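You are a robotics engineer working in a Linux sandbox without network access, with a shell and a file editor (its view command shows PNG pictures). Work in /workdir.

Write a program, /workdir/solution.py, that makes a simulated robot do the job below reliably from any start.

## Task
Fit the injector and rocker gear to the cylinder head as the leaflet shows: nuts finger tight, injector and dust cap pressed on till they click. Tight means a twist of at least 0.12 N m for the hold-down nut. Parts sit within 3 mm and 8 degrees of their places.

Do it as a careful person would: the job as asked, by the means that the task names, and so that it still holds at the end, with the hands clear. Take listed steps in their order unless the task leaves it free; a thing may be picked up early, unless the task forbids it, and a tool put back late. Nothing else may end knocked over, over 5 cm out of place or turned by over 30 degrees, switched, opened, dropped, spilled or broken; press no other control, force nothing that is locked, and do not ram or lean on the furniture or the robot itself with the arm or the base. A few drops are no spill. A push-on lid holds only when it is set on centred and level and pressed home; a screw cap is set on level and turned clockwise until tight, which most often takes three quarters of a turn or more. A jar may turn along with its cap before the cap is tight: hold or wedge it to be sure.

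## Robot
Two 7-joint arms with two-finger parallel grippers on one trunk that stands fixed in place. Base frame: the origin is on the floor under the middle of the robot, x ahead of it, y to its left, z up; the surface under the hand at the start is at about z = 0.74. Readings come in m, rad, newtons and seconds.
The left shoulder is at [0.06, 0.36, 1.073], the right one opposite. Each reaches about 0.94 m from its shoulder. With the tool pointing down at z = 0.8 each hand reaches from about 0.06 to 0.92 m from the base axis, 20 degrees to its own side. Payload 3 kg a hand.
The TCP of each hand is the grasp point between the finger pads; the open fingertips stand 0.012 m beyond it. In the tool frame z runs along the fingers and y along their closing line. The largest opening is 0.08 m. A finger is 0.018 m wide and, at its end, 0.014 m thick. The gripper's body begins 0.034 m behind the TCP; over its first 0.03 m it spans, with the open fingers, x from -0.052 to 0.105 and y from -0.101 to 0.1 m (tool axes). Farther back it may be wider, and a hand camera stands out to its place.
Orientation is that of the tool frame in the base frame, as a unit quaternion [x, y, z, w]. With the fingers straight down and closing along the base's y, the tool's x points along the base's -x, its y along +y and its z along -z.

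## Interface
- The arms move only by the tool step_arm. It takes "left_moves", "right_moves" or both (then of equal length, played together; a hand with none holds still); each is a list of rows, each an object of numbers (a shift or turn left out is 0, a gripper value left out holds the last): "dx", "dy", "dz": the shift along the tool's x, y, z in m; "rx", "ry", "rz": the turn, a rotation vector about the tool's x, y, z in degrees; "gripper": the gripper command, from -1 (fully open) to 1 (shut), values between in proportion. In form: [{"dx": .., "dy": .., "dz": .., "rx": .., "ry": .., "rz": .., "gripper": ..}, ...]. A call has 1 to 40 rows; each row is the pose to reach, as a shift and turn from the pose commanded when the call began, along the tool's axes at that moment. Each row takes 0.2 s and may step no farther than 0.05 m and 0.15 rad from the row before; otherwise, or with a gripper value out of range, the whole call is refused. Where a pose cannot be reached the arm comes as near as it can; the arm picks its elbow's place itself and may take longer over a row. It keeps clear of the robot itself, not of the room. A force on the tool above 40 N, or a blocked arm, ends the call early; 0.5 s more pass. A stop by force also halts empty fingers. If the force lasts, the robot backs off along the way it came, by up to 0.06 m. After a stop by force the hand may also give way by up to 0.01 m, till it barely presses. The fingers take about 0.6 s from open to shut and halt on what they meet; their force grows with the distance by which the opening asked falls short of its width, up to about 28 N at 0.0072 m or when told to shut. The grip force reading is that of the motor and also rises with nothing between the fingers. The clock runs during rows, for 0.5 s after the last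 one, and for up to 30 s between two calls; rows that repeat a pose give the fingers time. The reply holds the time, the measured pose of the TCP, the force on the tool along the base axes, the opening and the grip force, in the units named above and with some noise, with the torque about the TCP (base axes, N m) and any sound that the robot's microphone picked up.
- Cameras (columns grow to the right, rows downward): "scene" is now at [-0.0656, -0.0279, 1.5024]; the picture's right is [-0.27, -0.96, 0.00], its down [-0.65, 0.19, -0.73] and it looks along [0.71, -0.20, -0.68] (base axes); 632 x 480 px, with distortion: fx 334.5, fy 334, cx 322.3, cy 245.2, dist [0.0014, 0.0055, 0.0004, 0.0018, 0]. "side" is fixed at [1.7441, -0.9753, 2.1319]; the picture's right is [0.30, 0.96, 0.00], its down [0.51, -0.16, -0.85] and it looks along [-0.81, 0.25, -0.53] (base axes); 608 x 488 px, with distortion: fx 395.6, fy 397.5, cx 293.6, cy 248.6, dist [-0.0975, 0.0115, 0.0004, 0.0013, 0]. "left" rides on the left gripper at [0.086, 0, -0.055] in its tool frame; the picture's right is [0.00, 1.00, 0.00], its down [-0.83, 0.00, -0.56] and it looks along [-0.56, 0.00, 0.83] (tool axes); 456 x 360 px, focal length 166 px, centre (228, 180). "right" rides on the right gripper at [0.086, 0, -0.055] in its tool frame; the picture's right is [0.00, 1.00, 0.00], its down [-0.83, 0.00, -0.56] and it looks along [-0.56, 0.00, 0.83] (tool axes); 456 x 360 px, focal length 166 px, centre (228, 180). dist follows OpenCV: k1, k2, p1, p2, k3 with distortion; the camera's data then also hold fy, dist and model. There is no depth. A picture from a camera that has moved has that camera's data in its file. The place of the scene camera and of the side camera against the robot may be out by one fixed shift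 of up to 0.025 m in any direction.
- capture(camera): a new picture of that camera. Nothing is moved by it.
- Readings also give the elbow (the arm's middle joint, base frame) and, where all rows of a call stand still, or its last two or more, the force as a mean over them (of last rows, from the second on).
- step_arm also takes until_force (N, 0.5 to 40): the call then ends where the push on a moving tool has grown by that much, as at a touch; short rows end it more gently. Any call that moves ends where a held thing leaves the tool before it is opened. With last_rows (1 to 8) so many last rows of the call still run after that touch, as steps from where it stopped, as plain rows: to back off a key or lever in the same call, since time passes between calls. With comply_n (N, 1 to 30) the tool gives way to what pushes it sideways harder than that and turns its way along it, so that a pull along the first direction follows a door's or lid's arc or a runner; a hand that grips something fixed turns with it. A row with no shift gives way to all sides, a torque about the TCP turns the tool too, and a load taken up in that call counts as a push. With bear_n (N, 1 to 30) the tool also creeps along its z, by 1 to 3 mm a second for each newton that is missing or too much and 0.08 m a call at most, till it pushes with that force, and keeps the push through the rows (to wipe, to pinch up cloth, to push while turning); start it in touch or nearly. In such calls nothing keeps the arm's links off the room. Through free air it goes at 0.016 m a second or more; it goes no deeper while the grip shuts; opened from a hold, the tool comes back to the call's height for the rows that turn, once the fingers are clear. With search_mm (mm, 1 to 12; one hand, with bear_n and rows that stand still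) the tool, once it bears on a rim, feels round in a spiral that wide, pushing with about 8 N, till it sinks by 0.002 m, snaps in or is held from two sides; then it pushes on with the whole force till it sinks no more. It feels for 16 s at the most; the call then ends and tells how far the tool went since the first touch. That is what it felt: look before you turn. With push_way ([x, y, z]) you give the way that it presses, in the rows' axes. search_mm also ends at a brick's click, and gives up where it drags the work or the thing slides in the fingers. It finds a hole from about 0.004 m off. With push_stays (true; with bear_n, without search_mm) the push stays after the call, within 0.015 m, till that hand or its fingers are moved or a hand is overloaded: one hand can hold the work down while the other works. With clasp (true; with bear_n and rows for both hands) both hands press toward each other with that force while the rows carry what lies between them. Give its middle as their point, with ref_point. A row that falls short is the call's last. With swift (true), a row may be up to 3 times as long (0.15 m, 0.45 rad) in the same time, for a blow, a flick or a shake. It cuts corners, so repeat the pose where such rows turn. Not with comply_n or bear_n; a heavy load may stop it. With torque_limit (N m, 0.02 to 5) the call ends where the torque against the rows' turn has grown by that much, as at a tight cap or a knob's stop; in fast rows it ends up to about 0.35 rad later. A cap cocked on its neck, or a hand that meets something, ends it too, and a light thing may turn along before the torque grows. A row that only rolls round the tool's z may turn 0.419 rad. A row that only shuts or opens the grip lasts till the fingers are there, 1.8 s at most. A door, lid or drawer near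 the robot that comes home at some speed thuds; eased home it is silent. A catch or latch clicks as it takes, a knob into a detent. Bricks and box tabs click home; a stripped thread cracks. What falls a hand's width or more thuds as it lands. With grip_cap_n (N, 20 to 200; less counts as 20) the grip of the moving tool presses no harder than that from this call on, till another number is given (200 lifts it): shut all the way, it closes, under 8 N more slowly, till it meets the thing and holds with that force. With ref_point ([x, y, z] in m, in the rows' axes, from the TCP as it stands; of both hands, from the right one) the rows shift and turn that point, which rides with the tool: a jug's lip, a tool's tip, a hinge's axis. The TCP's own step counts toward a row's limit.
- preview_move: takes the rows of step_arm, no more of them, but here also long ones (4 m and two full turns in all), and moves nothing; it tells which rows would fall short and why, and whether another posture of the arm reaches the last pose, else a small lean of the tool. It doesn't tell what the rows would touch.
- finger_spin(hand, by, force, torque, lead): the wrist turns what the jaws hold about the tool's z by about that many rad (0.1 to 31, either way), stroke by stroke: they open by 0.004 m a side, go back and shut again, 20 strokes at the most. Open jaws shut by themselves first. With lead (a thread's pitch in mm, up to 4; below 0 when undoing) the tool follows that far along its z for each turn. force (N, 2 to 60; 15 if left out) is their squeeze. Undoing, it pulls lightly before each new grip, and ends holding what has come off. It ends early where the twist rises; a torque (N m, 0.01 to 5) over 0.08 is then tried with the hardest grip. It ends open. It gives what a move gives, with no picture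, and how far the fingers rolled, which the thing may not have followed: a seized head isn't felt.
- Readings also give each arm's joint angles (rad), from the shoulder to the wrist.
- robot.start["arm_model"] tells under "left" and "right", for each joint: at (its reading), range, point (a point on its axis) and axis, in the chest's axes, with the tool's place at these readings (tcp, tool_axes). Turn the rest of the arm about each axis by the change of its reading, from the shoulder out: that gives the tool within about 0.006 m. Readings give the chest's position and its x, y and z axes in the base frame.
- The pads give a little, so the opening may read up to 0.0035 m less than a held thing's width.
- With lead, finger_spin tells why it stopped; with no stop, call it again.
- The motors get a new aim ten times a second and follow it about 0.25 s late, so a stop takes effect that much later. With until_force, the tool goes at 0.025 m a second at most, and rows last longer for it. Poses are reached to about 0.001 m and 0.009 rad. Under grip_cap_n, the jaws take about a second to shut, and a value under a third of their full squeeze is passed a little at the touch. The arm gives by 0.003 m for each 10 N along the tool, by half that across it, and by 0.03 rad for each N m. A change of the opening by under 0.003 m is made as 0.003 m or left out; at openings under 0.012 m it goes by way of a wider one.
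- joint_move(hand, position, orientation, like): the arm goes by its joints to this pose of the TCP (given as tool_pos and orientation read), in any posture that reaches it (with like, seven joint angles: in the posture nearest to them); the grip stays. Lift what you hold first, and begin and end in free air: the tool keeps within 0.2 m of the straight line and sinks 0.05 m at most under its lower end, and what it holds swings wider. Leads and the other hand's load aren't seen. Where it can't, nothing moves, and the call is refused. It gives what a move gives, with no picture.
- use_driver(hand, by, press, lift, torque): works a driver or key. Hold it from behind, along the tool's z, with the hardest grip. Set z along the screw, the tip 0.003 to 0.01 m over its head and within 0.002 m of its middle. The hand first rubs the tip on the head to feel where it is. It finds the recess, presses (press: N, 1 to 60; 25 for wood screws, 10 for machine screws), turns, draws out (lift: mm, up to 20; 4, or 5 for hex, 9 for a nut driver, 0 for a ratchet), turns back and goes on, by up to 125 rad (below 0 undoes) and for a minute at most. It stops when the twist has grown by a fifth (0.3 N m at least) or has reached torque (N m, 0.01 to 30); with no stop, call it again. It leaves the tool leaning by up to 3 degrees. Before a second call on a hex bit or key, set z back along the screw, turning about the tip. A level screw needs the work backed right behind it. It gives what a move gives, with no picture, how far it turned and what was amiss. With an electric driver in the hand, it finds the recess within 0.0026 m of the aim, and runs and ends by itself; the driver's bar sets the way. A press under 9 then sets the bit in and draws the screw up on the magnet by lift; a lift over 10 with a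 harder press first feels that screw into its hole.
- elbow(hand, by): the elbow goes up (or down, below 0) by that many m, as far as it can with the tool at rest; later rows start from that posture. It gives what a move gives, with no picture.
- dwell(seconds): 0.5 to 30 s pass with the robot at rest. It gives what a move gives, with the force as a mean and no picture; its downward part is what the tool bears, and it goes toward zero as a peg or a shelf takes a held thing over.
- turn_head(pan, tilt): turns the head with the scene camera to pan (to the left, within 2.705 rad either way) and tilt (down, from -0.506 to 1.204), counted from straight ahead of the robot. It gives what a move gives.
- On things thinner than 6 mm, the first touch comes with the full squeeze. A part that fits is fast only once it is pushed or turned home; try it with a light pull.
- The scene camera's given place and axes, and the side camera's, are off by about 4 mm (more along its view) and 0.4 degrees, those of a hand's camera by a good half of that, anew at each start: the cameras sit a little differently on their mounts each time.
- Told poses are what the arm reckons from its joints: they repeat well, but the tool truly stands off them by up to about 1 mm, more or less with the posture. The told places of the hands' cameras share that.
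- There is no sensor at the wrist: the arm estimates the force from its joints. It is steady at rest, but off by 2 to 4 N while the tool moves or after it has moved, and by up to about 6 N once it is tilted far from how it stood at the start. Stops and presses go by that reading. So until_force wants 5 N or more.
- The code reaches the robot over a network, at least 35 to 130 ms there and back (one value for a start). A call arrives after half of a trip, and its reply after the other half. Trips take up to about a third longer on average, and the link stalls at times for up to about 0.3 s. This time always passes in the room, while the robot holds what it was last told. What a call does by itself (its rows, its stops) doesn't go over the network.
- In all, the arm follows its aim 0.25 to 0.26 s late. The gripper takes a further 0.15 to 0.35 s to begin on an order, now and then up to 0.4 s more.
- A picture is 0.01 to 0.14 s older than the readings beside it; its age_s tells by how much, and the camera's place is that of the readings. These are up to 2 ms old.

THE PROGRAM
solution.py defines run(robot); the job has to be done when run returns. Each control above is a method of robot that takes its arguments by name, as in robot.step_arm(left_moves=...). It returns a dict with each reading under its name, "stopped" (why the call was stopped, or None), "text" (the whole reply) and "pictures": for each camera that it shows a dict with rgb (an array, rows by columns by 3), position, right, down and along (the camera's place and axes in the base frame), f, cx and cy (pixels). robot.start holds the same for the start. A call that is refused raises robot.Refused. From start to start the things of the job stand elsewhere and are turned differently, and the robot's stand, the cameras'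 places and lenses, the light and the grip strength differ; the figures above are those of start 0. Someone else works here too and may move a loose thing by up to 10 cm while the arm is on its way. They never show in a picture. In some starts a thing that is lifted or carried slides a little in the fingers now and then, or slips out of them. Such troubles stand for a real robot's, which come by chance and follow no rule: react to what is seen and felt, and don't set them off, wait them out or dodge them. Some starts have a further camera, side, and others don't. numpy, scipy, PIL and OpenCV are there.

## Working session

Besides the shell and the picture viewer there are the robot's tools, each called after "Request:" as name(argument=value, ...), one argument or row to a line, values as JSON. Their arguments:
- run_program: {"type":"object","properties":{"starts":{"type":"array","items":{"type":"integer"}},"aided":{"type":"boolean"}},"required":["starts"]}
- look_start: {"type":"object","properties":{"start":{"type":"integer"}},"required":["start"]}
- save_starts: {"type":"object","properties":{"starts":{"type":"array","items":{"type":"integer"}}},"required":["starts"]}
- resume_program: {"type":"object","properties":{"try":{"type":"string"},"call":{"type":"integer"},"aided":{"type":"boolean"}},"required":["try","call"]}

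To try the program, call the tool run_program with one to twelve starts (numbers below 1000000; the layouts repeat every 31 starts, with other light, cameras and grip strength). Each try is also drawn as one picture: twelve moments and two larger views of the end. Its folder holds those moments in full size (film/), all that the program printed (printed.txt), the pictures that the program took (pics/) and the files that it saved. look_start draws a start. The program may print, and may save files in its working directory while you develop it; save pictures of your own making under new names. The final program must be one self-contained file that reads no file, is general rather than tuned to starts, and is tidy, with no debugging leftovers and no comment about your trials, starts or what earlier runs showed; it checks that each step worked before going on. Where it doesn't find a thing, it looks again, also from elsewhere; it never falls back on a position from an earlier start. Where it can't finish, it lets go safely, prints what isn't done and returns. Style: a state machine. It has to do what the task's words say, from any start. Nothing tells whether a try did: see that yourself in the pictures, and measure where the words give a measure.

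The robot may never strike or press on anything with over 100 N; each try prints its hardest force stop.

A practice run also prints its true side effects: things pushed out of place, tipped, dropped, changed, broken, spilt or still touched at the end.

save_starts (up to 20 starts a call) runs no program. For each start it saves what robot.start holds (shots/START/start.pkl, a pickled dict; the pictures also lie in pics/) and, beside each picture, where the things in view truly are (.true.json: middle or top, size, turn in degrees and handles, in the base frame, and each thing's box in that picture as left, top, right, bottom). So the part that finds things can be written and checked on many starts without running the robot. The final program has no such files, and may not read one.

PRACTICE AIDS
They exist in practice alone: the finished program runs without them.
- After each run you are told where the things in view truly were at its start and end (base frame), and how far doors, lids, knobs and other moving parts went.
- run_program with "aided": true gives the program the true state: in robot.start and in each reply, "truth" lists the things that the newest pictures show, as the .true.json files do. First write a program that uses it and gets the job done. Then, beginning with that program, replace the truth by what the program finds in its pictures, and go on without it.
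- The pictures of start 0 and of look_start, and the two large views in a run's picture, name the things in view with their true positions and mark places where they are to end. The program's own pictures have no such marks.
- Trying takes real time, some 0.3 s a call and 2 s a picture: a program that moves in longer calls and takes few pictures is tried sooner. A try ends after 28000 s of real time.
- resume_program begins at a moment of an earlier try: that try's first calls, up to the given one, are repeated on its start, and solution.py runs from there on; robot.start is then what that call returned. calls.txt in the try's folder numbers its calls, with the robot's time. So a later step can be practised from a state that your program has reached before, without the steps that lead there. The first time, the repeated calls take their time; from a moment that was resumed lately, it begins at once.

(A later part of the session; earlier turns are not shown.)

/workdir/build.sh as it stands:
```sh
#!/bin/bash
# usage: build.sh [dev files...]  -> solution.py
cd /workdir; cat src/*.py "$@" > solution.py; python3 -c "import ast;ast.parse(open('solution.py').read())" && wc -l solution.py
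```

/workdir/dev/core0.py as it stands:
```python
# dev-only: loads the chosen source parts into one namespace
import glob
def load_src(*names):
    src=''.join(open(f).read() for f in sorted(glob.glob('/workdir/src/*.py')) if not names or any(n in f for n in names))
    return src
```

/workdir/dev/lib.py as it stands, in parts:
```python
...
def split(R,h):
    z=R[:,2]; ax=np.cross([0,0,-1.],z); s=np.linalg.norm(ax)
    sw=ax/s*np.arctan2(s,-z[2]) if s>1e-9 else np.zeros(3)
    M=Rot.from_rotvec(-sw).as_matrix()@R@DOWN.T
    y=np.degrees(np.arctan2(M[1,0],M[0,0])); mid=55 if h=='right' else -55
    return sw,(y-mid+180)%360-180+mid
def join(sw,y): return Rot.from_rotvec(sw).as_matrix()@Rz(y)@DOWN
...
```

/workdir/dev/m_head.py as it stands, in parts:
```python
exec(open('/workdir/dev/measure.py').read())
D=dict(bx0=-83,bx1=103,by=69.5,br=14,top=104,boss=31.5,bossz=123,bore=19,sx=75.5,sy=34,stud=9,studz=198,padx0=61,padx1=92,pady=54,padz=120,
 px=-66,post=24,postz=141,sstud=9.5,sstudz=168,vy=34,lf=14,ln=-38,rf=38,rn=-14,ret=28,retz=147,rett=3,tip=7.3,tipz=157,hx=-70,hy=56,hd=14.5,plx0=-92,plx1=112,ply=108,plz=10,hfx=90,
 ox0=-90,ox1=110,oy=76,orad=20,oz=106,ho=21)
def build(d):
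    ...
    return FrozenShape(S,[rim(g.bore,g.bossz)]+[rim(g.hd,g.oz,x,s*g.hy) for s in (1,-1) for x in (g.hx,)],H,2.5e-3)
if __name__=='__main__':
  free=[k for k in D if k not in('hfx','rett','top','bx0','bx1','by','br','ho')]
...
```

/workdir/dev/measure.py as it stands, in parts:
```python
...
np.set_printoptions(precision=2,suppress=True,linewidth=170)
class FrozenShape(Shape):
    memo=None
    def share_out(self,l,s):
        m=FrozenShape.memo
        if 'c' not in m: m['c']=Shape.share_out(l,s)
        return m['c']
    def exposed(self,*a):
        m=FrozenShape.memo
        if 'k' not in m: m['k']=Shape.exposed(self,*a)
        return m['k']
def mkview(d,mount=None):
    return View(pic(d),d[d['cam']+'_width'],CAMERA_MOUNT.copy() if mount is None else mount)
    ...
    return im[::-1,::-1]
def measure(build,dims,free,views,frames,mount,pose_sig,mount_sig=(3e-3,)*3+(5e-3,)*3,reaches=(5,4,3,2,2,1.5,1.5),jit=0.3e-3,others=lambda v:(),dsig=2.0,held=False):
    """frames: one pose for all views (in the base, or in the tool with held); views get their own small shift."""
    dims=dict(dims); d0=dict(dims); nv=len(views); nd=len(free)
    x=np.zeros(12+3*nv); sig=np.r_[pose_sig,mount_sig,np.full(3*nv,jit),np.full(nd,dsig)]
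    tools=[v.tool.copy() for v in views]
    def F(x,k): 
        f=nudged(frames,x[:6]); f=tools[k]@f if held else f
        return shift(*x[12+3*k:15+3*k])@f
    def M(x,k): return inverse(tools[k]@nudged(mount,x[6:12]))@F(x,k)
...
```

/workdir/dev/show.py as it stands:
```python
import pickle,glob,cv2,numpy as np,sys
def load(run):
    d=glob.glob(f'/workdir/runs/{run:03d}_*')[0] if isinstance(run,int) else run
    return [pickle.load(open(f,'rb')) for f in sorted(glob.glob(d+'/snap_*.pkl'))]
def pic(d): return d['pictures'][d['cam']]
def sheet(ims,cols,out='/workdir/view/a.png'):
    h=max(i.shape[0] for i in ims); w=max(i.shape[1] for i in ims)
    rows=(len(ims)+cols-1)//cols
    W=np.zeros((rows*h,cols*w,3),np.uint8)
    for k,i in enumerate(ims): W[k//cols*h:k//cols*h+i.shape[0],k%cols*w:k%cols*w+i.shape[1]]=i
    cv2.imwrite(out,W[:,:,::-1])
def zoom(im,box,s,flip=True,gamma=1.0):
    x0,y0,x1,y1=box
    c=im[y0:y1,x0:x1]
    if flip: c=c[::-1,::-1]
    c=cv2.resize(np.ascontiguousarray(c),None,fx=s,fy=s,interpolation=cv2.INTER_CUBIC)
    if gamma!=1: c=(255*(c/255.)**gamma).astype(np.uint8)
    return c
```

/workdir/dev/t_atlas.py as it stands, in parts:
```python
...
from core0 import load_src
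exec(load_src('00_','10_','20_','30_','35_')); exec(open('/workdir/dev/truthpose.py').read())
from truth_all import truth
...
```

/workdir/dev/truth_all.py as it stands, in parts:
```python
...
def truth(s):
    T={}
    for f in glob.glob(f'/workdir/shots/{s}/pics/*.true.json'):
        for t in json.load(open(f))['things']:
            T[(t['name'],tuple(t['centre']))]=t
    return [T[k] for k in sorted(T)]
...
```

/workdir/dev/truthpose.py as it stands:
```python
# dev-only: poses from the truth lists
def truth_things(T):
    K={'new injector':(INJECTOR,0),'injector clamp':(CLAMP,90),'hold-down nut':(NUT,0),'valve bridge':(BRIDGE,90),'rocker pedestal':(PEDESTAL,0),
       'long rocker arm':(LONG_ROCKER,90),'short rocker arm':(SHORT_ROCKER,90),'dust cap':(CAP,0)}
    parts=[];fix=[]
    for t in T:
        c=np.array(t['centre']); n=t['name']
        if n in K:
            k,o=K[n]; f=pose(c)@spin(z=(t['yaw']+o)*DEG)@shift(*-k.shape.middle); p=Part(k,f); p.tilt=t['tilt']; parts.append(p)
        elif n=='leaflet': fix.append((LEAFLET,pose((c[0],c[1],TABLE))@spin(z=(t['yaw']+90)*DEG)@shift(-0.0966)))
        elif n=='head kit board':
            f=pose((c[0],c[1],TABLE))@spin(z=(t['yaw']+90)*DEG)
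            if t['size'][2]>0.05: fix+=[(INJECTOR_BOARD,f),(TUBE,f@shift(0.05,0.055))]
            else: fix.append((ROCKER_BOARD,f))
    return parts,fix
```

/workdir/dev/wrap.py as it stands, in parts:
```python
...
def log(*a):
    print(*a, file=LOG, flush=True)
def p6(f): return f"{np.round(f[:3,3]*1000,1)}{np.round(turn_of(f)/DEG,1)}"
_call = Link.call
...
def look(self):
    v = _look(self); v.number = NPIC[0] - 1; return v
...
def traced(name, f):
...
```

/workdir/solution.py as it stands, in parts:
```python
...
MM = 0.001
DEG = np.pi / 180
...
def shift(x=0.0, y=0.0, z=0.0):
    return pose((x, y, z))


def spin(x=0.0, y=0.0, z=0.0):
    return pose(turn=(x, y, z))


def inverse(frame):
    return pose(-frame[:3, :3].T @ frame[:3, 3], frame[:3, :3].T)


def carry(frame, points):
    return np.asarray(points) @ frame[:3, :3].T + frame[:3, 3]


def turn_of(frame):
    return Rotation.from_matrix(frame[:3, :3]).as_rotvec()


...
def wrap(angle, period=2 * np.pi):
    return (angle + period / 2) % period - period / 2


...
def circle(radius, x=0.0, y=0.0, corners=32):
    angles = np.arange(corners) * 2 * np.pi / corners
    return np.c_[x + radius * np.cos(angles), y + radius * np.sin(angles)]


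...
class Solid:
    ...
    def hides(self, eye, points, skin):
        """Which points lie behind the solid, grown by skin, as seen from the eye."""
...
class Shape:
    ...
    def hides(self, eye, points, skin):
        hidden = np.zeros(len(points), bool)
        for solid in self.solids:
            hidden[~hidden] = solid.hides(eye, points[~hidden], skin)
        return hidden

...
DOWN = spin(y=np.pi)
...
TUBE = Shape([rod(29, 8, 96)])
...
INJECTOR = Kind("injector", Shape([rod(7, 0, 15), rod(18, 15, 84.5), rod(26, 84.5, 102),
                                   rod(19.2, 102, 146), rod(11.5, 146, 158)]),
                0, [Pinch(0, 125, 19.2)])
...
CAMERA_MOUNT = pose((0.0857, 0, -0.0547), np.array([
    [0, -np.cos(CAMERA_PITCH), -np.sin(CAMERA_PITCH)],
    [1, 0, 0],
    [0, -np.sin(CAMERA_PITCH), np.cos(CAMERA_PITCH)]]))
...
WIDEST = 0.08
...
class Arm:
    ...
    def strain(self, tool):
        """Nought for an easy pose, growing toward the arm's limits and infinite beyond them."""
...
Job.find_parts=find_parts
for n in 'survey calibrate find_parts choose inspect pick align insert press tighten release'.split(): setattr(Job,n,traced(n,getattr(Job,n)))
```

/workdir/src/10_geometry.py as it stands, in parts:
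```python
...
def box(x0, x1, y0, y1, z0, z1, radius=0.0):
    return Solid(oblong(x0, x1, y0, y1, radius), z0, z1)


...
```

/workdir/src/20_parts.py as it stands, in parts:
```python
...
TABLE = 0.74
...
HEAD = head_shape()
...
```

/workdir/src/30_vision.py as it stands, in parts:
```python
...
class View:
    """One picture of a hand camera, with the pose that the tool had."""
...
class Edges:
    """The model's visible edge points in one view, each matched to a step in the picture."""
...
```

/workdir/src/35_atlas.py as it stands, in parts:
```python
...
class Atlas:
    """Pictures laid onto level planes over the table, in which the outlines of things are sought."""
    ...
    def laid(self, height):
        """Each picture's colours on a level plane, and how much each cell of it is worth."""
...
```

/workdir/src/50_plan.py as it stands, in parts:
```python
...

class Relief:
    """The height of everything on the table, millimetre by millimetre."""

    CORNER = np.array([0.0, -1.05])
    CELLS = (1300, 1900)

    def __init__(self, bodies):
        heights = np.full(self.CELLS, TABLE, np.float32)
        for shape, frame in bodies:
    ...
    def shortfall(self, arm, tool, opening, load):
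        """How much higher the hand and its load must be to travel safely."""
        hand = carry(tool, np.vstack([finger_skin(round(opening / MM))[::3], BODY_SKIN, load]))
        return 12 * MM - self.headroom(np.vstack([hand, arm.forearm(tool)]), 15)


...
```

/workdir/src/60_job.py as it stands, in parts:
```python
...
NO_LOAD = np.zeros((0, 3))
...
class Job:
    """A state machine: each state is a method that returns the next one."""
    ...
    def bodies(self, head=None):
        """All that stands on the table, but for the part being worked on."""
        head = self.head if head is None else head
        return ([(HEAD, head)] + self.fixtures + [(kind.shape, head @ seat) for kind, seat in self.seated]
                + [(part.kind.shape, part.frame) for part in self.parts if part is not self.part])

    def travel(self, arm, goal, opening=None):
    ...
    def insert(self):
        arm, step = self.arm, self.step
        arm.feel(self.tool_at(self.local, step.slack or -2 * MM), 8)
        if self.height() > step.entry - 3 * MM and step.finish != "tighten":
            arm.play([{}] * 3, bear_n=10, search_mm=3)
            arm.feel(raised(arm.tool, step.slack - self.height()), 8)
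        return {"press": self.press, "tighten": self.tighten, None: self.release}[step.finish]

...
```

```bash
cd /workdir
cat >> src/50_plan.py <<'EOF'


def vantages(arm, point, relief, bodies):
    """Two tool poses from which the camera sees the point close up, from different sides."""
    options = []
    for heading, lean, slant, distance in itertools.product(np.arange(0, 360, 30) * DEG, (0, -20 * DEG),
                                                            (5 * DEG, 25 * DEG, 42 * DEG), (0.125, 0.16, 0.21, 0.27)):
        attitude = spin(z=heading) @ spin(y=lean) @ DOWN
        ray = attitude[:3, :3] @ (-np.sin(slant), 0, np.cos(slant))
        tool = shift(*point - distance * ray) @ attitude @ shift(*-CAMERA_MOUNT[:3, 3])
        options.append((arm.strain(tool) + 20 * distance + 4 * max(0.7 + ray[2], 0), tool, ray))

    def first_free(candidates):
        for cost, tool, ray in sorted(candidates, key=lambda option: option[0]):
            if cost == np.inf:
                break
            eye, around = (tool @ CAMERA_MOUNT)[:3, 3], point + np.c_[circle(8 * MM, corners=5), np.zeros(5)]
            if relief.shortfall(arm, tool, WIDEST, NO_LOAD) <= 0 and not any(
                    shape.hides(carry(inverse(frame), eye), carry(inverse(frame), around), 0).sum() > 1
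                    for shape, frame in bodies):
                return cost, tool, ray
        return np.inf, None, None

    cost, first, sight = first_free(options)
    if first is None:
        return np.inf, []
    more, second, _ = first_free([(cost + np.linalg.norm(turn_of(inverse(first) @ tool)), tool, ray)
                                  for cost, tool, ray in options if ray @ sight < np.cos(30 * DEG)])
    return cost + more, [first, second]
EOF
sed -i '/^NO_LOAD = /d' src/60_job.py && sed -i 's/^class Relief:/NO_LOAD = np.zeros((0, 3))\n\n\nclass Relief:/' src/50_plan.py
cat > dev/collect.py <<'EOF'
def find_parts(self):
    T=[]
    for n,L in TRUTH.items():
        for t in L:
            if not any(u['name']==n and np.linalg.norm(np.subtract(u['centre'],t['centre']))<0.008 for u in T): T.append(t)
    self.parts,self.fixtures=truth_things(T)
    pickle.dump(dict(T=T,head=[a.head for a in self.arms],mount=[a.mount for a in self.arms],off=[np.median(a.camera_offsets,axis=0) for a in self.arms]),open('truth.pkl','wb'))
    todo=[]
    relief=Relief(self.bodies())
    for k,p in enumerate(self.parts):
        self.part=p; c=carry(p.frame,p.kind.shape.middle if p.kind is not INJECTOR else (0,0,0.12))
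        B=[b for b in self.bodies() if b[0] is not TUBE]
        (cost,poses),arm=min(((vantages(a,c,relief,B),a) for a in self.arms),key=lambda o:o[0][0])
        log('vantage',k,p.kind.name,arm.name,cost)
        if cost<np.inf: todo.append((arm.name,c[1],k,arm,poses))
    self.part=None
    for _,_,k,arm,poses in sorted(todo,key=lambda t:t[:3]):
        STATE[0]=f'part{k}'
        for t in poses:
            try: self.travel(arm,t); arm.look()
            except Setback as e: log('FAIL',k,e)
Job.find_parts=find_parts
for n in 'survey calibrate find_parts'.split(): setattr(Job,n,traced(n,getattr(Job,n)))
EOF
./build.sh dev/wrap.py dev/truthpose.py dev/collect.py
```

```text
1230 solution.py
```

Request:
run_program(
  starts=[0,1,2,3,4,5,6,7,9,10,12,13],
  aided=true,
)

```text
start 0: the program ran to its end; ended at 142 s after 92 calls; force stops 0; side effects: none; picture: runs/011_start0/film.png
truly, at the start (base frame, m): injector clamp middle [0.418, -0.025, 0.746], turned -102.0 degrees; valve bridge middle [0.897, -0.543, 0.747], turned 156.0 degrees; long rocker arm middle [0.658, -0.367, 0.76], turned 105.0 degrees; valve bridge middle [0.63, -0.525, 0.755], turned 73.0 degrees; short rocker arm middle [0.644, -0.455, 0.763], turned -88.0 degrees; rocker pedestal middle [0.382, -0.535, 0.761], turned 85.0 degrees; new injector middle [0.694, 0.081, 0.831], turned -90.0 degrees; dust cap middle [0.587, 0.07, 0.755], turned -174.0 degrees; hold-down nut middle [0.688, 0.199, 0.747], turned -164.0 degrees; hold-down nut middle [0.582, -0.07, 0.754], turned -115.0 degrees; hold-down nut middle [0.547, 0.192, 0.747], turned -171.0 degrees; head kit board middle [0.611, -0.466, 0.749], turned -88.0 degrees; head kit board middle [0.643, 0.027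, 0.788], turned -90.0 degrees; leaflet middle [0.929, 0.109, 0.873], turned -84.0 degrees
truly, at the end (base frame, m): injector clamp middle [0.418, -0.025, 0.746], turned -102.0 degrees; valve bridge middle [0.897, -0.543, 0.747], turned 156.0 degrees; long rocker arm middle [0.658, -0.367, 0.76], turned 105.0 degrees; valve bridge middle [0.63, -0.525, 0.755], turned 73.0 degrees; short rocker arm middle [0.644, -0.455, 0.763], turned -88.0 degrees; rocker pedestal middle [0.382, -0.535, 0.761], turned 85.0 degrees; new injector middle [0.694, 0.081, 0.831], turned -90.0 degrees; dust cap middle [0.587, 0.07, 0.755], turned -174.0 degrees; hold-down nut middle [0.688, 0.199, 0.747], turned -164.0 degrees; hold-down nut middle [0.582, -0.07, 0.754], turned -115.0 degrees; hold-down nut middle [0.547, 0.192, 0.747], turned -171.0 degrees; head kit board middle [0.643, 0.027, 0.788], turned -90.0 degrees; leaflet middle [0.929, 0.109, 0.873], turned -84.0 degrees

start 1: the program ran to its end; ended at 125 s after 86 calls; force stops 0; side effects: none; picture: runs/011_start1/film.png
truly, at the start (base frame, m): injector clamp middle [0.475, 0.036, 0.746], turned 37.0 degrees; valve bridge middle [0.846, -0.343, 0.747], turned 95.0 degrees; long rocker arm middle [0.82, -0.226, 0.758], turned 130.0 degrees; valve bridge middle [0.821, -0.413, 0.751], turned 110.0 degrees; short rocker arm middle [0.489, -0.148, 0.755], turned 148.0 degrees; rocker pedestal middle [0.454, -0.316, 0.761], turned 75.0 degrees; new injector middle [0.74, 0.245, 0.831], turned -90.0 degrees; dust cap middle [0.627, 0.318, 0.748], turned -5.0 degrees; hold-down nut middle [0.873, 0.047, 0.747], turned -162.0 degrees; hold-down nut middle [0.604, 0.368, 0.747], turned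 31.0 degrees; hold-down nut middle [0.622, 0.193, 0.754], turned 41.0 degrees; head kit board middle [0.69, 0.19, 0.788], turned -90.0 degrees; head kit board middle [0.695, -0.325, 0.749], turned -90.0 degrees
truly, at the end (base frame, m): injector clamp middle [0.475, 0.036, 0.746], turned 37.0 degrees; valve bridge middle [0.846, -0.343, 0.747], turned 95.0 degrees; long rocker arm middle [0.82, -0.226, 0.758], turned 130.0 degrees; valve bridge middle [0.821, -0.413, 0.751], turned 110.0 degrees; short rocker arm middle [0.489, -0.148, 0.755], turned 148.0 degrees; rocker pedestal middle [0.454, -0.316, 0.761], turned 75.0 degrees; new injector middle [0.74, 0.245, 0.831], turned -90.0 degrees; dust cap middle [0.627, 0.318, 0.748], turned -5.0 degrees; hold-down nut middle [0.604, 0.368, 0.747], turned 31.0 degrees; hold-down nut middle [0.622, 0.193, 0.754], turned 41.0 degrees; head kit board middle [0.69, 0.19, 0.788], turned -90.0 degrees

start 2: the program ran to its end; ended at 142 s after 91 calls; force stops 0; side effects: none; picture: runs/011_start2/film.png
truly, at the start (base frame, m): injector clamp middle [0.505, 0.044, 0.746], turned -69.0 degrees; valve bridge middle [0.905, -0.168, 0.747], turned -154.0 degrees; long rocker arm middle [0.486, -0.262, 0.754], turned -33.0 degrees; valve bridge middle [0.71, -0.428, 0.755], turned -112.0 degrees; short rocker arm middle [0.737, -0.279, 0.763], turned -109.0 degrees; rocker pedestal middle [0.633, -0.377, 0.769], turned -90.0 degrees; new injector middle [0.74, 0.245, 0.831], turned -90.0 degrees; dust cap middle [0.678, 0.352, 0.748], turned -44.0 degrees; hold-down nut middle [0.816, 0.188, 0.747], turned -163.0 degrees; hold-down nut middle [0.608, 0.165, 0.754], turned -38.0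 degrees; hold-down nut middle [0.812, 0.096, 0.747], turned 42.0 degrees; head kit board middle [0.69, 0.19, 0.788], turned -90.0 degrees
truly, at the end (base frame, m): injector clamp middle [0.505, 0.044, 0.746], turned -69.0 degrees; long rocker arm middle [0.486, -0.262, 0.754], turned -33.0 degrees; valve bridge middle [0.71, -0.428, 0.755], turned -112.0 degrees; short rocker arm middle [0.737, -0.279, 0.763], turned -109.0 degrees; rocker pedestal middle [0.633, -0.377, 0.769], turned -90.0 degrees; new injector middle [0.74, 0.245, 0.831], turned -90.0 degrees; dust cap middle [0.678, 0.352, 0.748], turned -44.0 degrees; hold-down nut middle [0.608, 0.165, 0.754], turned -38.0 degrees; hold-down nut middle [0.812, 0.096, 0.747], turned 42.0 degrees; head kit board middle [0.69, 0.19, 0.788], turned -90.0 degrees

start 3: the program ran to its end; ended at 134 s after 89 calls; force stops 0; side effects: none; picture: runs/011_start3/film.png
truly, at the start (base frame, m): injector clamp middle [0.758, 0.172, 0.751], turned 44.0 degrees; valve bridge middle [0.405, -0.175, 0.747], turned 20.0 degrees; long rocker arm middle [0.742, -0.166, 0.762], turned -74.0 degrees; valve bridge middle [0.674, -0.471, 0.747], turned -126.0 degrees; short rocker arm middle [0.641, -0.304, 0.763], turned -179.0 degrees; rocker pedestal middle [0.539, -0.344, 0.767], turned -176.0 degrees; new injector middle [0.697, 0.296, 0.831], turned -91.0 degrees; dust cap middle [0.55, 0.185, 0.755], turned 53.0 degrees; hold-down nut middle [0.437, 0.255, 0.747], turned 149.0 degrees; hold-down nut middle [0.742, 0.388, 0.747], turned 93.0 degrees; hold-down nut middle [0.473, 0.086, 0.747], turned -163.0 degrees; head kit board middle [0.673, -0.266, 0.749], turned -92.0 degrees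; head kit board middle [0.646, 0.242, 0.788], turned -91.0 degrees
truly, at the end (base frame, m): injector clamp middle [0.758, 0.172, 0.751], turned 44.0 degrees; valve bridge middle [0.405, -0.175, 0.747], turned 20.0 degrees; long rocker arm middle [0.742, -0.166, 0.762], turned -74.0 degrees; valve bridge middle [0.674, -0.471, 0.747], turned -126.0 degrees; short rocker arm middle [0.641, -0.304, 0.763], turned -179.0 degrees; rocker pedestal middle [0.539, -0.344, 0.767], turned -176.0 degrees; new injector middle [0.697, 0.296, 0.831], turned -91.0 degrees; dust cap middle [0.55, 0.185, 0.755], turned 53.0 degrees; hold-down nut middle [0.437, 0.255, 0.747], turned 149.0 degrees; hold-down nut middle [0.742, 0.388, 0.747], turned 93.0 degrees; hold-down nut middle [0.473, 0.086, 0.747], turned -163.0 degrees; head kit board middle [0.673, -0.266, 0.749], turned -92.0 degrees; head kit board middle [0.646, 0.242, 0.788], turned -91.0 degrees

start 4: the program ran to its end; ended at 145 s after 90 calls; force stops 0; side effects: none; picture: runs/011_start4/film.png
truly, at the start (base frame, m): injector clamp middle [0.715, 0.078, 0.754], turned -145.0 degrees; valve bridge middle [0.541, -0.479, 0.747], turned -176.0 degrees; long rocker arm middle [0.738, -0.292, 0.762], turned -125.0 degrees; valve bridge middle [0.732, -0.405, 0.755], turned -47.0 degrees; short rocker arm middle [0.505, -0.322, 0.755], turned 33.0 degrees; rocker pedestal middle [0.624, -0.621, 0.761], turned 164.0 degrees; new injector middle [0.706, 0.187, 0.831], turned -76.0 degrees; dust cap middle [0.637, 0.104, 0.755], turned 105.0 degrees; hold-down nut middle [0.618, 0.22, 0.751], turned 1.0 degrees; hold-down nut middle [0.845, 0.182, 0.747], turned 104.0 degrees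; hold-down nut middle [0.552, -0.082, 0.747], turned -54.0 degrees; head kit board middle [0.671, 0.122, 0.788], turned -76.0 degrees; head kit board middle [0.695, -0.425, 0.749], turned -90.0 degrees
truly, at the end (base frame, m): injector clamp middle [0.715, 0.078, 0.754], turned -145.0 degrees; valve bridge middle [0.541, -0.479, 0.747], turned -176.0 degrees; long rocker arm middle [0.738, -0.292, 0.762], turned -125.0 degrees; valve bridge middle [0.732, -0.405, 0.755], turned -47.0 degrees; short rocker arm middle [0.505, -0.322, 0.755], turned 33.0 degrees; rocker pedestal middle [0.624, -0.621, 0.761], turned 164.0 degrees; new injector middle [0.706, 0.187, 0.831], turned -76.0 degrees; dust cap middle [0.637, 0.104, 0.755], turned 105.0 degrees; hold-down nut middle [0.618, 0.22, 0.751], turned 1.0 degrees; hold-down nut middle [0.845, 0.182, 0.747], turned 104.0 degrees; hold-down nut middle [0.586, -0.028, 0.747], turned -32.0 degrees; head kit board middle [0.671, 0.122, 0.788], turned -76.0 degrees; head kit board middle [0.695, -0.425, 0.749], turned -90.0 degrees

start 5: the program ran to its end; ended at 139 s after 91 calls; force stops 0; side effects: none; picture: runs/011_start5/film.png
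truly, at the start (base frame, m): injector clamp middle [0.684, 0.423, 0.746], turned -157.0 degrees; valve bridge middle [0.457, -0.025, 0.747], turned 153.0 degrees; long rocker arm middle [0.747, -0.458, 0.754], turned 120.0 degrees; valve bridge middle [0.455, -0.33, 0.747], turned -57.0 degrees; short rocker arm middle [0.782, -0.132, 0.755], turned -91.0 degrees; rocker pedestal middle [0.852, -0.335, 0.761], turned 43.0 degrees; new injector middle [0.69, 0.295, 0.831], turned -90.0 degrees; dust cap middle [0.674, 0.249, 0.755], turned 144.0 degrees; hold-down nut middle [0.445, 0.084, 0.747], turned 118.0 degrees; hold-down nut middle [0.501, 0.046, 0.747], turned -67.0 degrees; hold-down nut middle [0.678, 0.122, 0.747], turned 45.0 degrees; head kit board middle [0.645, -0.275, 0.749], turned -90.0 degrees; head kit board middle [0.64, 0.24, 0.788], turned -90.0 degrees
truly, at the end (base frame, m): injector clamp middle [0.684, 0.423, 0.746], turned -157.0 degrees; valve bridge middle [0.457, -0.025, 0.747], turned 153.0 degrees; long rocker arm middle [0.747, -0.458, 0.754], turned 120.0 degrees; valve bridge middle [0.455, -0.33, 0.747], turned -57.0 degrees; short rocker arm middle [0.782, -0.132, 0.755], turned -91.0 degrees; rocker pedestal middle [0.852, -0.335, 0.761], turned 43.0 degrees; new injector middle [0.69, 0.295, 0.831], turned -90.0 degrees; hold-down nut middle [0.445, 0.084, 0.747], turned 118.0 degrees; head kit board middle [0.64, 0.24, 0.788], turned -90.0 degrees

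start 6: the program ran to its end; ended at 153 s after 92 calls; force stops 0; side effects: none; picture: runs/011_start6/film.png
truly, at the start (base frame, m): injector clamp middle [0.597, 0.089, 0.754], turned 3.0 degrees; valve bridge middle [0.883, -0.473, 0.747], turned -19.0 degrees; long rocker arm middle [0.684, -0.366, 0.762], turned -2.0 degrees; valve bridge middle [0.598, -0.541, 0.747], turned 88.0 degrees; short rocker arm middle [0.483, -0.273, 0.755], turned -67.0 degrees; rocker pedestal middle [0.507, -0.376, 0.761], turned 131.0 degrees; new injector middle [0.69, 0.195, 0.831], turned -90.0 degrees; dust cap middle [0.843, -0.076, 0.748], turned 164.0 degrees; hold-down nut middle [0.5, 0.173, 0.747], turned -73.0 degrees; hold-down nut middle [0.647, 0.047, 0.754], turned 28.0 degrees; head kit board middle [0.64, 0.14, 0.788], turned -90.0 degrees
truly, at the end (base frame, m): injector clamp middle [0.597, 0.089, 0.754], turned 3.0 degrees; valve bridge middle [0.883, -0.473, 0.747], turned -19.0 degrees; long rocker arm middle [0.684, -0.366, 0.762], turned -2.0 degrees; valve bridge middle [0.598, -0.541, 0.747], turned 88.0 degrees; short rocker arm middle [0.483, -0.273, 0.755], turned -67.0 degrees; rocker pedestal middle [0.507, -0.376, 0.761], turned 131.0 degrees; new injector middle [0.69, 0.195, 0.831], turned -90.0 degrees; dust cap middle [0.843, -0.076, 0.748], turned 164.0 degrees; hold-down nut middle [0.5, 0.173, 0.747], turned -73.0 degrees; hold-down nut middle [0.793, -0.076, 0.747], turned -1.0 degrees; hold-down nut middle [0.647, 0.047, 0.754], turned 28.0 degrees; head kit board middle [0.64, 0.14, 0.788], turned -90.0 degrees; head kit board middle [0.733, -0.366, 0.749], turned -91.0 degrees; leaflet middle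 [0.93, 0.243, 0.873], turned -95.0 degrees

start 7: the program ran to its end; ended at 148 s after 94 calls; force stops 0; side effects: none; picture: runs/011_start7/film.png
truly, at the start (base frame, m): injector clamp middle [0.594, 0.046, 0.754], turned -56.0 degrees; valve bridge middle [0.636, -0.288, 0.755], turned 172.0 degrees; long rocker arm middle [0.429, -0.352, 0.754], turned -173.0 degrees; valve bridge middle [0.892, -0.404, 0.747], turned 154.0 degrees; short rocker arm middle [0.46, -0.122, 0.755], turned -49.0 degrees; rocker pedestal middle [0.816, -0.169, 0.761], turned 61.0 degrees; new injector middle [0.7, 0.179, 0.831], turned -94.0 degrees; dust cap middle [0.705, 0.274, 0.748], turned 132.0 degrees; hold-down nut middle [0.432, 0.231, 0.747], turned 16.0 degrees; hold-down nut middle [0.491, -0.016, 0.747], turned 13.0 degrees; hold-down nut middle [0.729, 0.123, 0.754], turned 34.0 degrees; head kit board middle [0.645, -0.375, 0.749], turned -90.0 degrees; head kit board middle [0.646, 0.127, 0.788], turned -94.0 degrees
truly, at the end (base frame, m): injector clamp middle [0.594, 0.046, 0.754], turned -56.0 degrees; valve bridge middle [0.636, -0.288, 0.755], turned 172.0 degrees; long rocker arm middle [0.429, -0.352, 0.754], turned -173.0 degrees; valve bridge middle [0.892, -0.404, 0.747], turned 154.0 degrees; short rocker arm middle [0.46, -0.122, 0.755], turned -49.0 degrees; rocker pedestal middle [0.816, -0.169, 0.761], turned 61.0 degrees; new injector middle [0.7, 0.179, 0.831], turned -94.0 degrees; dust cap middle [0.705, 0.274, 0.748], turned 132.0 degrees; hold-down nut middle [0.432, 0.231, 0.747], turned 16.0 degrees; hold-down nut middle [0.491, -0.016, 0.747], turned 13.0 degrees; hold-down nut middle [0.729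, 0.123, 0.754], turned 34.0 degrees; head kit board middle [0.646, 0.127, 0.788], turned -94.0 degrees; head kit board middle [0.645, -0.375, 0.749], turned -90.0 degrees

start 9: the program ran to its end; ended at 137 s after 91 calls; force stops 0; side effects: none; picture: runs/011_start9/film.png
truly, at the start (base frame, m): injector clamp middle [0.677, 0.092, 0.754], turned 58.0 degrees; valve bridge middle [0.47, -0.22, 0.747], turned -151.0 degrees; long rocker arm middle [0.648, -0.541, 0.754], turned 87.0 degrees; valve bridge middle [0.81, -0.215, 0.747], turned 145.0 degrees; short rocker arm middle [0.727, -0.414, 0.763], turned 6.0 degrees; rocker pedestal middle [0.479, -0.373, 0.761], turned -77.0 degrees; new injector middle [0.69, 0.195, 0.831], turned -90.0 degrees; dust cap middle [0.71, 0.295, 0.748], turned -137.0 degrees; hold-down nut middle [0.773, 0.145, 0.747], turned -126.0 degrees; hold-down nut middle [0.711, 0.25, 0.75], turned -9.0 degrees; hold-down nut middle [0.387, 0.0, 0.747], turned 92.0 degrees; head kit board middle [0.64, 0.14, 0.788], turned -90.0 degrees; head kit board middle [0.645, -0.375, 0.749], turned -90.0 degrees
truly, at the end (base frame, m): injector clamp middle [0.677, 0.092, 0.754], turned 58.0 degrees; valve bridge middle [0.47, -0.22, 0.747], turned -151.0 degrees; long rocker arm middle [0.648, -0.541, 0.754], turned 87.0 degrees; valve bridge middle [0.81, -0.215, 0.747], turned 145.0 degrees; short rocker arm middle [0.727, -0.414, 0.763], turned 6.0 degrees; rocker pedestal middle [0.479, -0.373, 0.761], turned -77.0 degrees; new injector middle [0.69, 0.195, 0.831], turned -90.0 degrees; dust cap middle [0.71, 0.295, 0.748], turned -137.0 degrees; hold-down nut middle [0.773, 0.145, 0.747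], turned -126.0 degrees; hold-down nut middle [0.711, 0.25, 0.75], turned -9.0 degrees; hold-down nut middle [0.387, 0.0, 0.747], turned 92.0 degrees; head kit board middle [0.645, -0.375, 0.749], turned -90.0 degrees; leaflet middle [0.925, 0.136, 0.873], turned -92.0 degrees; head kit board middle [0.64, 0.14, 0.788], turned -90.0 degrees

start 10: the program ran to its end; ended at 141 s after 90 calls; force stops 0; side effects: none; picture: runs/011_start10/film.png
truly, at the start (base frame, m): injector clamp middle [0.765, 0.218, 0.751], turned 77.0 degrees; valve bridge middle [0.525, -0.176, 0.753], turned 85.0 degrees; long rocker arm middle [0.758, -0.126, 0.755], turned -93.0 degrees; valve bridge middle [0.666, -0.205, 0.755], turned 78.0 degrees; short rocker arm middle [0.862, -0.3, 0.755], turned 59.0 degrees; rocker pedestal middle [0.376, -0.246, 0.761], turned 136.0 degrees; new injector middle [0.69, 0.295, 0.831], turned -90.0 degrees; dust cap middle [0.639, 0.141, 0.755], turned -45.0 degrees; hold-down nut middle [0.654, 0.257, 0.754], turned -78.0 degrees; hold-down nut middle [0.493, 0.164, 0.747], turned 52.0 degrees; hold-down nut middle [0.604, 0.236, 0.754], turned -175.0 degrees; head kit board middle [0.64, 0.24, 0.788], turned -90.0 degrees; leaflet middle [0.94, 0.302, 0.873], turned -88.0 degrees
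truly, at the end (base frame, m): injector clamp middle [0.765, 0.218, 0.751], turned 77.0 degrees; valve bridge middle [0.525, -0.176, 0.753], turned 85.0 degrees; long rocker arm middle [0.758, -0.126, 0.755], turned -93.0 degrees; valve bridge middle [0.666, -0.205, 0.755], turned 78.0 degrees; short rocker arm middle [0.911, -0.27, 0.755], turned 67.0 degrees; rocker pedestal middle [0.376, -0.246, 0.761], turned 136.0 degrees; new injector middle [0.69, 0.295, 0.831], turned -90.0 degrees; dust cap middle [0.639, 0.141, 0.755], turned -45.0 degrees; hold-down nut middle [0.654, 0.257, 0.754], turned -78.0 degrees; hold-down nut middle [0.493, 0.164, 0.747], turned 52.0 degrees; hold-down nut middle [0.604, 0.236, 0.754], turned -175.0 degrees; head kit board middle [0.64, -0.27, 0.749], turned -89.0 degrees; head kit board middle [0.64, 0.24, 0.788], turned -90.0 degrees

start 12: the program ran to its end; ended at 152 s after 91 calls; force stops 0; side effects: none; picture: runs/011_start12/film.png
truly, at the start (base frame, m): injector clamp middle [0.594, 0.202, 0.746], turned -8.0 degrees; valve bridge middle [0.65, -0.382, 0.754], turned 95.0 degrees; long rocker arm middle [0.859, -0.342, 0.76], turned 49.0 degrees; valve bridge middle [0.805, -0.464, 0.755], turned -108.0 degrees; short rocker arm middle [0.554, -0.417, 0.755], turned -167.0 degrees; rocker pedestal middle [0.696, -0.491, 0.769], turned 82.0 degrees; new injector middle [0.69, 0.08, 0.831], turned -94.0 degrees; dust cap middle [0.458, -0.103, 0.748], turned -102.0 degrees; hold-down nut middle [0.593, -0.06, 0.754], turned 27.0 degrees; hold-down nut middle [0.486, -0.173, 0.747], turned -19.0 degrees; hold-down nut middle [0.739, 0.126, 0.751], turned -49.0 degrees; head kit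 board middle [0.636, 0.028, 0.788], turned -94.0 degrees; leaflet middle [0.931, 0.057, 0.873], turned -95.0 degrees
truly, at the end (base frame, m): injector clamp middle [0.594, 0.202, 0.746], turned -8.0 degrees; long rocker arm middle [0.859, -0.342, 0.76], turned 49.0 degrees; short rocker arm middle [0.554, -0.417, 0.755], turned -167.0 degrees; rocker pedestal middle [0.696, -0.491, 0.769], turned 82.0 degrees; new injector middle [0.69, 0.08, 0.831], turned -94.0 degrees; dust cap middle [0.458, -0.103, 0.748], turned -102.0 degrees; hold-down nut middle [0.593, -0.06, 0.754], turned 27.0 degrees; hold-down nut middle [0.486, -0.173, 0.747], turned -19.0 degrees; hold-down nut middle [0.739, 0.126, 0.751], turned -49.0 degrees; head kit board middle [0.636, 0.028, 0.788], turned -94.0 degrees

start 13: the program ran to its end; ended at 132 s after 91 calls; force stops 0; side effects: none; picture: runs/011_start13/film.png
truly, at the start (base frame, m): injector clamp middle [0.473, 0.179, 0.746], turned 108.0 degrees; valve bridge middle [0.586, -0.572, 0.755], turned -81.0 degrees; long rocker arm middle [0.665, -0.366, 0.762], turned -79.0 degrees; valve bridge middle [0.637, -0.673, 0.747], turned 32.0 degrees; short rocker arm middle [0.821, -0.452, 0.755], turned 169.0 degrees; rocker pedestal middle [0.52, -0.451, 0.769], turned 118.0 degrees; new injector middle [0.687, 0.085, 0.831], turned -90.0 degrees; dust cap middle [0.784, -0.07, 0.748], turned -104.0 degrees; hold-down nut middle [0.499, -0.083, 0.747], turned -179.0 degrees; hold-down nut middle [0.507, -0.163, 0.747], turned -124.0 degrees; hold-down nut middle [0.776, 0.033, 0.747], turned 140.0 degrees; head kit board middle [0.637, 0.03, 0.788], turned -90.0 degrees; head kit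 board middle [0.626, -0.472, 0.749], turned -89.0 degrees; leaflet middle [0.935, 0.087, 0.873], turned -94.0 degrees
truly, at the end (base frame, m): injector clamp middle [0.473, 0.179, 0.746], turned 108.0 degrees; valve bridge middle [0.586, -0.572, 0.755], turned -81.0 degrees; long rocker arm middle [0.665, -0.366, 0.762], turned -79.0 degrees; valve bridge middle [0.546, -0.664, 0.747], turned 21.0 degrees; short rocker arm middle [0.821, -0.452, 0.755], turned 169.0 degrees; rocker pedestal middle [0.52, -0.451, 0.769], turned 118.0 degrees; new injector middle [0.687, 0.085, 0.831], turned -90.0 degrees; dust cap middle [0.784, -0.07, 0.748], turned -104.0 degrees; hold-down nut middle [0.499, -0.083, 0.747], turned -179.0 degrees; hold-down nut middle [0.507, -0.163, 0.747], turned -124.0 degrees; hold-down nut middle [0.776, 0.033, 0.747], turned 140.0 degrees; head kit board middle [0.637, 0.03, 0.788], turned -90.0 degrees; leaflet middle [0.935, 0.087, 0.873], turned -94.0 degrees; head kit board middle [0.626, -0.472, 0.749], turned -89.0 degrees
```

```bash
cd /workdir && grep -h FAIL runs/011_*/log.txt | head; grep -c 'vantage.*inf' runs/011_*/log.txt | tr '\n' ' '; cat > dev/data.py <<'EOF'
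import sys,time,glob,os; sys.path.insert(0,'/workdir/dev')
from core0 import load_src
exec(load_src()); exec(open('/workdir/dev/truthpose.py').read())
from show import *
np.set_printoptions(precision=2,suppress=True,linewidth=190)
def p6(f): return f"{np.round(f[:3,3]*1000,1)}{np.round(turn_of(f)/DEG,1)}"
class Data:
    def __init__(s,d):
        s.dir=d; s.start=int(d.split('start')[-1]); s.snaps=load(d); t=pickle.load(open(d+'/truth.pkl','rb'))
        s.T=t['T']; s.head=dict(zip(('left','right'),t['head'])); s.mount=dict(zip(('left','right'),t['mount'])); s.off=dict(zip(('left','right'),t['off']))
        s.parts,s.fix=truth_things(s.T)
    def views(s,tag,hand=None):
        out=[]
        for k,d in enumerate(s.snaps):
            if d['tag'] in ([tag] if isinstance(tag,str) else tag) and hand in (None,d['cam']):
                v=View(pic(d),d[d['cam']+'_width'],s.mount[d['cam']]); v.tool[:3,3]-=s.off[d['cam']]; v.number=k; v.hand=d['cam']; v.truth=d.get('truth'); out.append(v)
        return out
def datasets(*starts):
    L=sorted((os.path.dirname(f) for f in glob.glob('/workdir/runs/*/truth.pkl')),key=lambda d:int(d.split('start')[-1]))
    for d in L:
        if not starts or int(d.split('start')[-1]) in starts: yield Data(d)
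def overlay(view,items,size=300,pad=12,box=None,gamma=0.75,others=()):
    E=[Edges(view,sh,f,2,others) for sh,f in items]; E=[e for e in E if e.count]
    if box is None:
        at=np.vstack([e.at for e in E]) if E else np.array([[0,0],[456,360.]])
        lo=np.maximum(at.min(0)-pad,0).astype(int); hi=np.minimum(at.max(0)+pad,[456,360]).astype(int)
    else: lo,hi=np.array(box[:2]),np.array(box[2:])
    s=size/max(hi-lo)
    im=cv2.resize(view.rgb[lo[1]:hi[1],lo[0]:hi[0]],None,fx=s,fy=s,interpolation=cv2.INTER_CUBIC)
    im=(255*(np.clip(im,0,255)/255)**gamma).astype(np.uint8)
    for e in E:
      for p,o in zip(e.at,e.outline):
        q=(p-lo+0.5)*s-0.5; cv2.circle(im,(int(q[0]*16),int(q[1]*16)),9,(255,0,0) if o else (0,255,0),-1,cv2.LINE_AA,4)
    return np.ascontiguousarray(im[::-1,::-1])
def label(im,t): cv2.putText(im,str(t),(2,12),0,0.42,(0,0,0),3); cv2.putText(im,str(t),(2,12),0,0.42,(255,255,255),1); return im
EOF
cat > dev/m_head2.py <<'EOF'
exec(open('/workdir/dev/data.py').read())
src=open('/workdir/dev/measure.py').read(); exec(src[src.index('class FrozenShape'):src.index('def mkview')]); exec(src[src.index('def measure'):])
src=open('/workdir/dev/m_head.py').read(); exec(src[src.index('D=dict'):src.index("if __name__")])
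import io,contextlib
D.update(oz=104,bossz=124,postz=142,retz=148,tipz=158,studz=200,sstudz=169,padz=121,boss=32,bore=18.6,sx=76,padx0=60,orad=17.7,plz=9,ret=28.4,post=24.3)
free=[k for k in D if k not in('hfx','rett','top','bx0','bx1','by','br','ho')]; R=[];M=[]
for da in datasets():
  for h in ('left','right'):
    V=da.views('calibrate',h)
    if max(np.linalg.norm(v.tool[:2,3]-da.head[h][:2,3]) for v in V)>0.09: continue
    f=da.head[h].copy(); f[2,3]=TABLE
    with contextlib.redirect_stdout(io.StringIO()):
        d,sh,F,mo=measure(build,D,free,V,f,da.mount[h],(5e-3,5e-3,1e-5,1e-3,1e-3,0.05),dsig=2.5,reaches=(3,2,2,1.5),jit=0.15e-3)
    R.append([d[k] for k in free]); M.append((mo[:3,3]-CAMERA_MOUNT[:3,3])*1000)
R=np.array(R); print(len(R)); print(' '.join(f'{k}={m:.2f}({s:.2f})' for k,m,s in zip(free,R.mean(0),R.std(0)))); print(np.mean(M,0),np.std(M,0))
EOF
python3 dev/m_head2.py
```

```text
runs/011_start0/log.txt:0 runs/011_start1/log.txt:1 runs/011_start10/log.txt:0 runs/011_start12/log.txt:0 runs/011_start13/log.txt:0 runs/011_start2/log.txt:0 runs/011_start3/log.txt:0 runs/011_start4/log.txt:0 runs/011_start5/log.txt:0 runs/011_start6/log.txt:0 runs/011_start7/log.txt:0 runs/011_start9/log.txt:0 24
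boss=31.89(0.27) bossz=123.80(0.36) bore=18.54(0.42) sx=75.60(0.20) sy=33.98(0.11) stud=8.69(0.33) studz=199.91(0.53) padx0=59.96(0.61) padx1=92.90(0.36) pady=53.88(0.33) padz=120.43(1.00) px=-66.17(0.22) post=24.27(0.13) postz=142.46(0.39) sstud=9.51(0.28) sstudz=168.68(0.53) vy=33.94(0.10) lf=13.85(0.05) ln=-38.14(0.16) rf=37.85(0.11) rn=-14.12(0.11) ret=28.49(0.20) retz=147.62(0.35) tip=7.22(0.12) tipz=157.31(0.42) hx=-70.17(0.41) hy=55.85(0.15) hd=14.50(0.49) plx0=-91.88(1.93) plx1=111.45(0.35) ply=107.87(0.27) plz=8.56(0.61) ox0=-89.74(1.14) ox1=109.60(0.38) oy=76.05(0.20) orad=17.77(0.34) oz=104.28(0.38)
[ 0.15  0.26 -0.75] [1.66 1.36 3.17]
```

```bash
cd /workdir && cat > dev/t_map.py <<'EOF'
exec(open('/workdir/dev/data.py').read())
ims=[]
for da in datasets(*map(int,sys.argv[1:])):
    h=da.head['right']; A=Atlas(da.views('survey'),[(HEAD,h)],(0.3,h[1,3]-0.6),(1.0,h[1,3]+0.55))
    L=list(A.laid(TABLE+0.012)); w=sum(x[1]**2 for x in L)+1e-6
    im=np.ascontiguousarray((sum(c*(x**2)[...,None] for c,x in L)/w[...,None]).astype(np.uint8)[::-1,::-1])
    ims.append(label(im,f'{da.start} {h[:2,3]}'))
sheet(ims,3)
EOF
python3 dev/t_map.py
```

```text
(no output)
```

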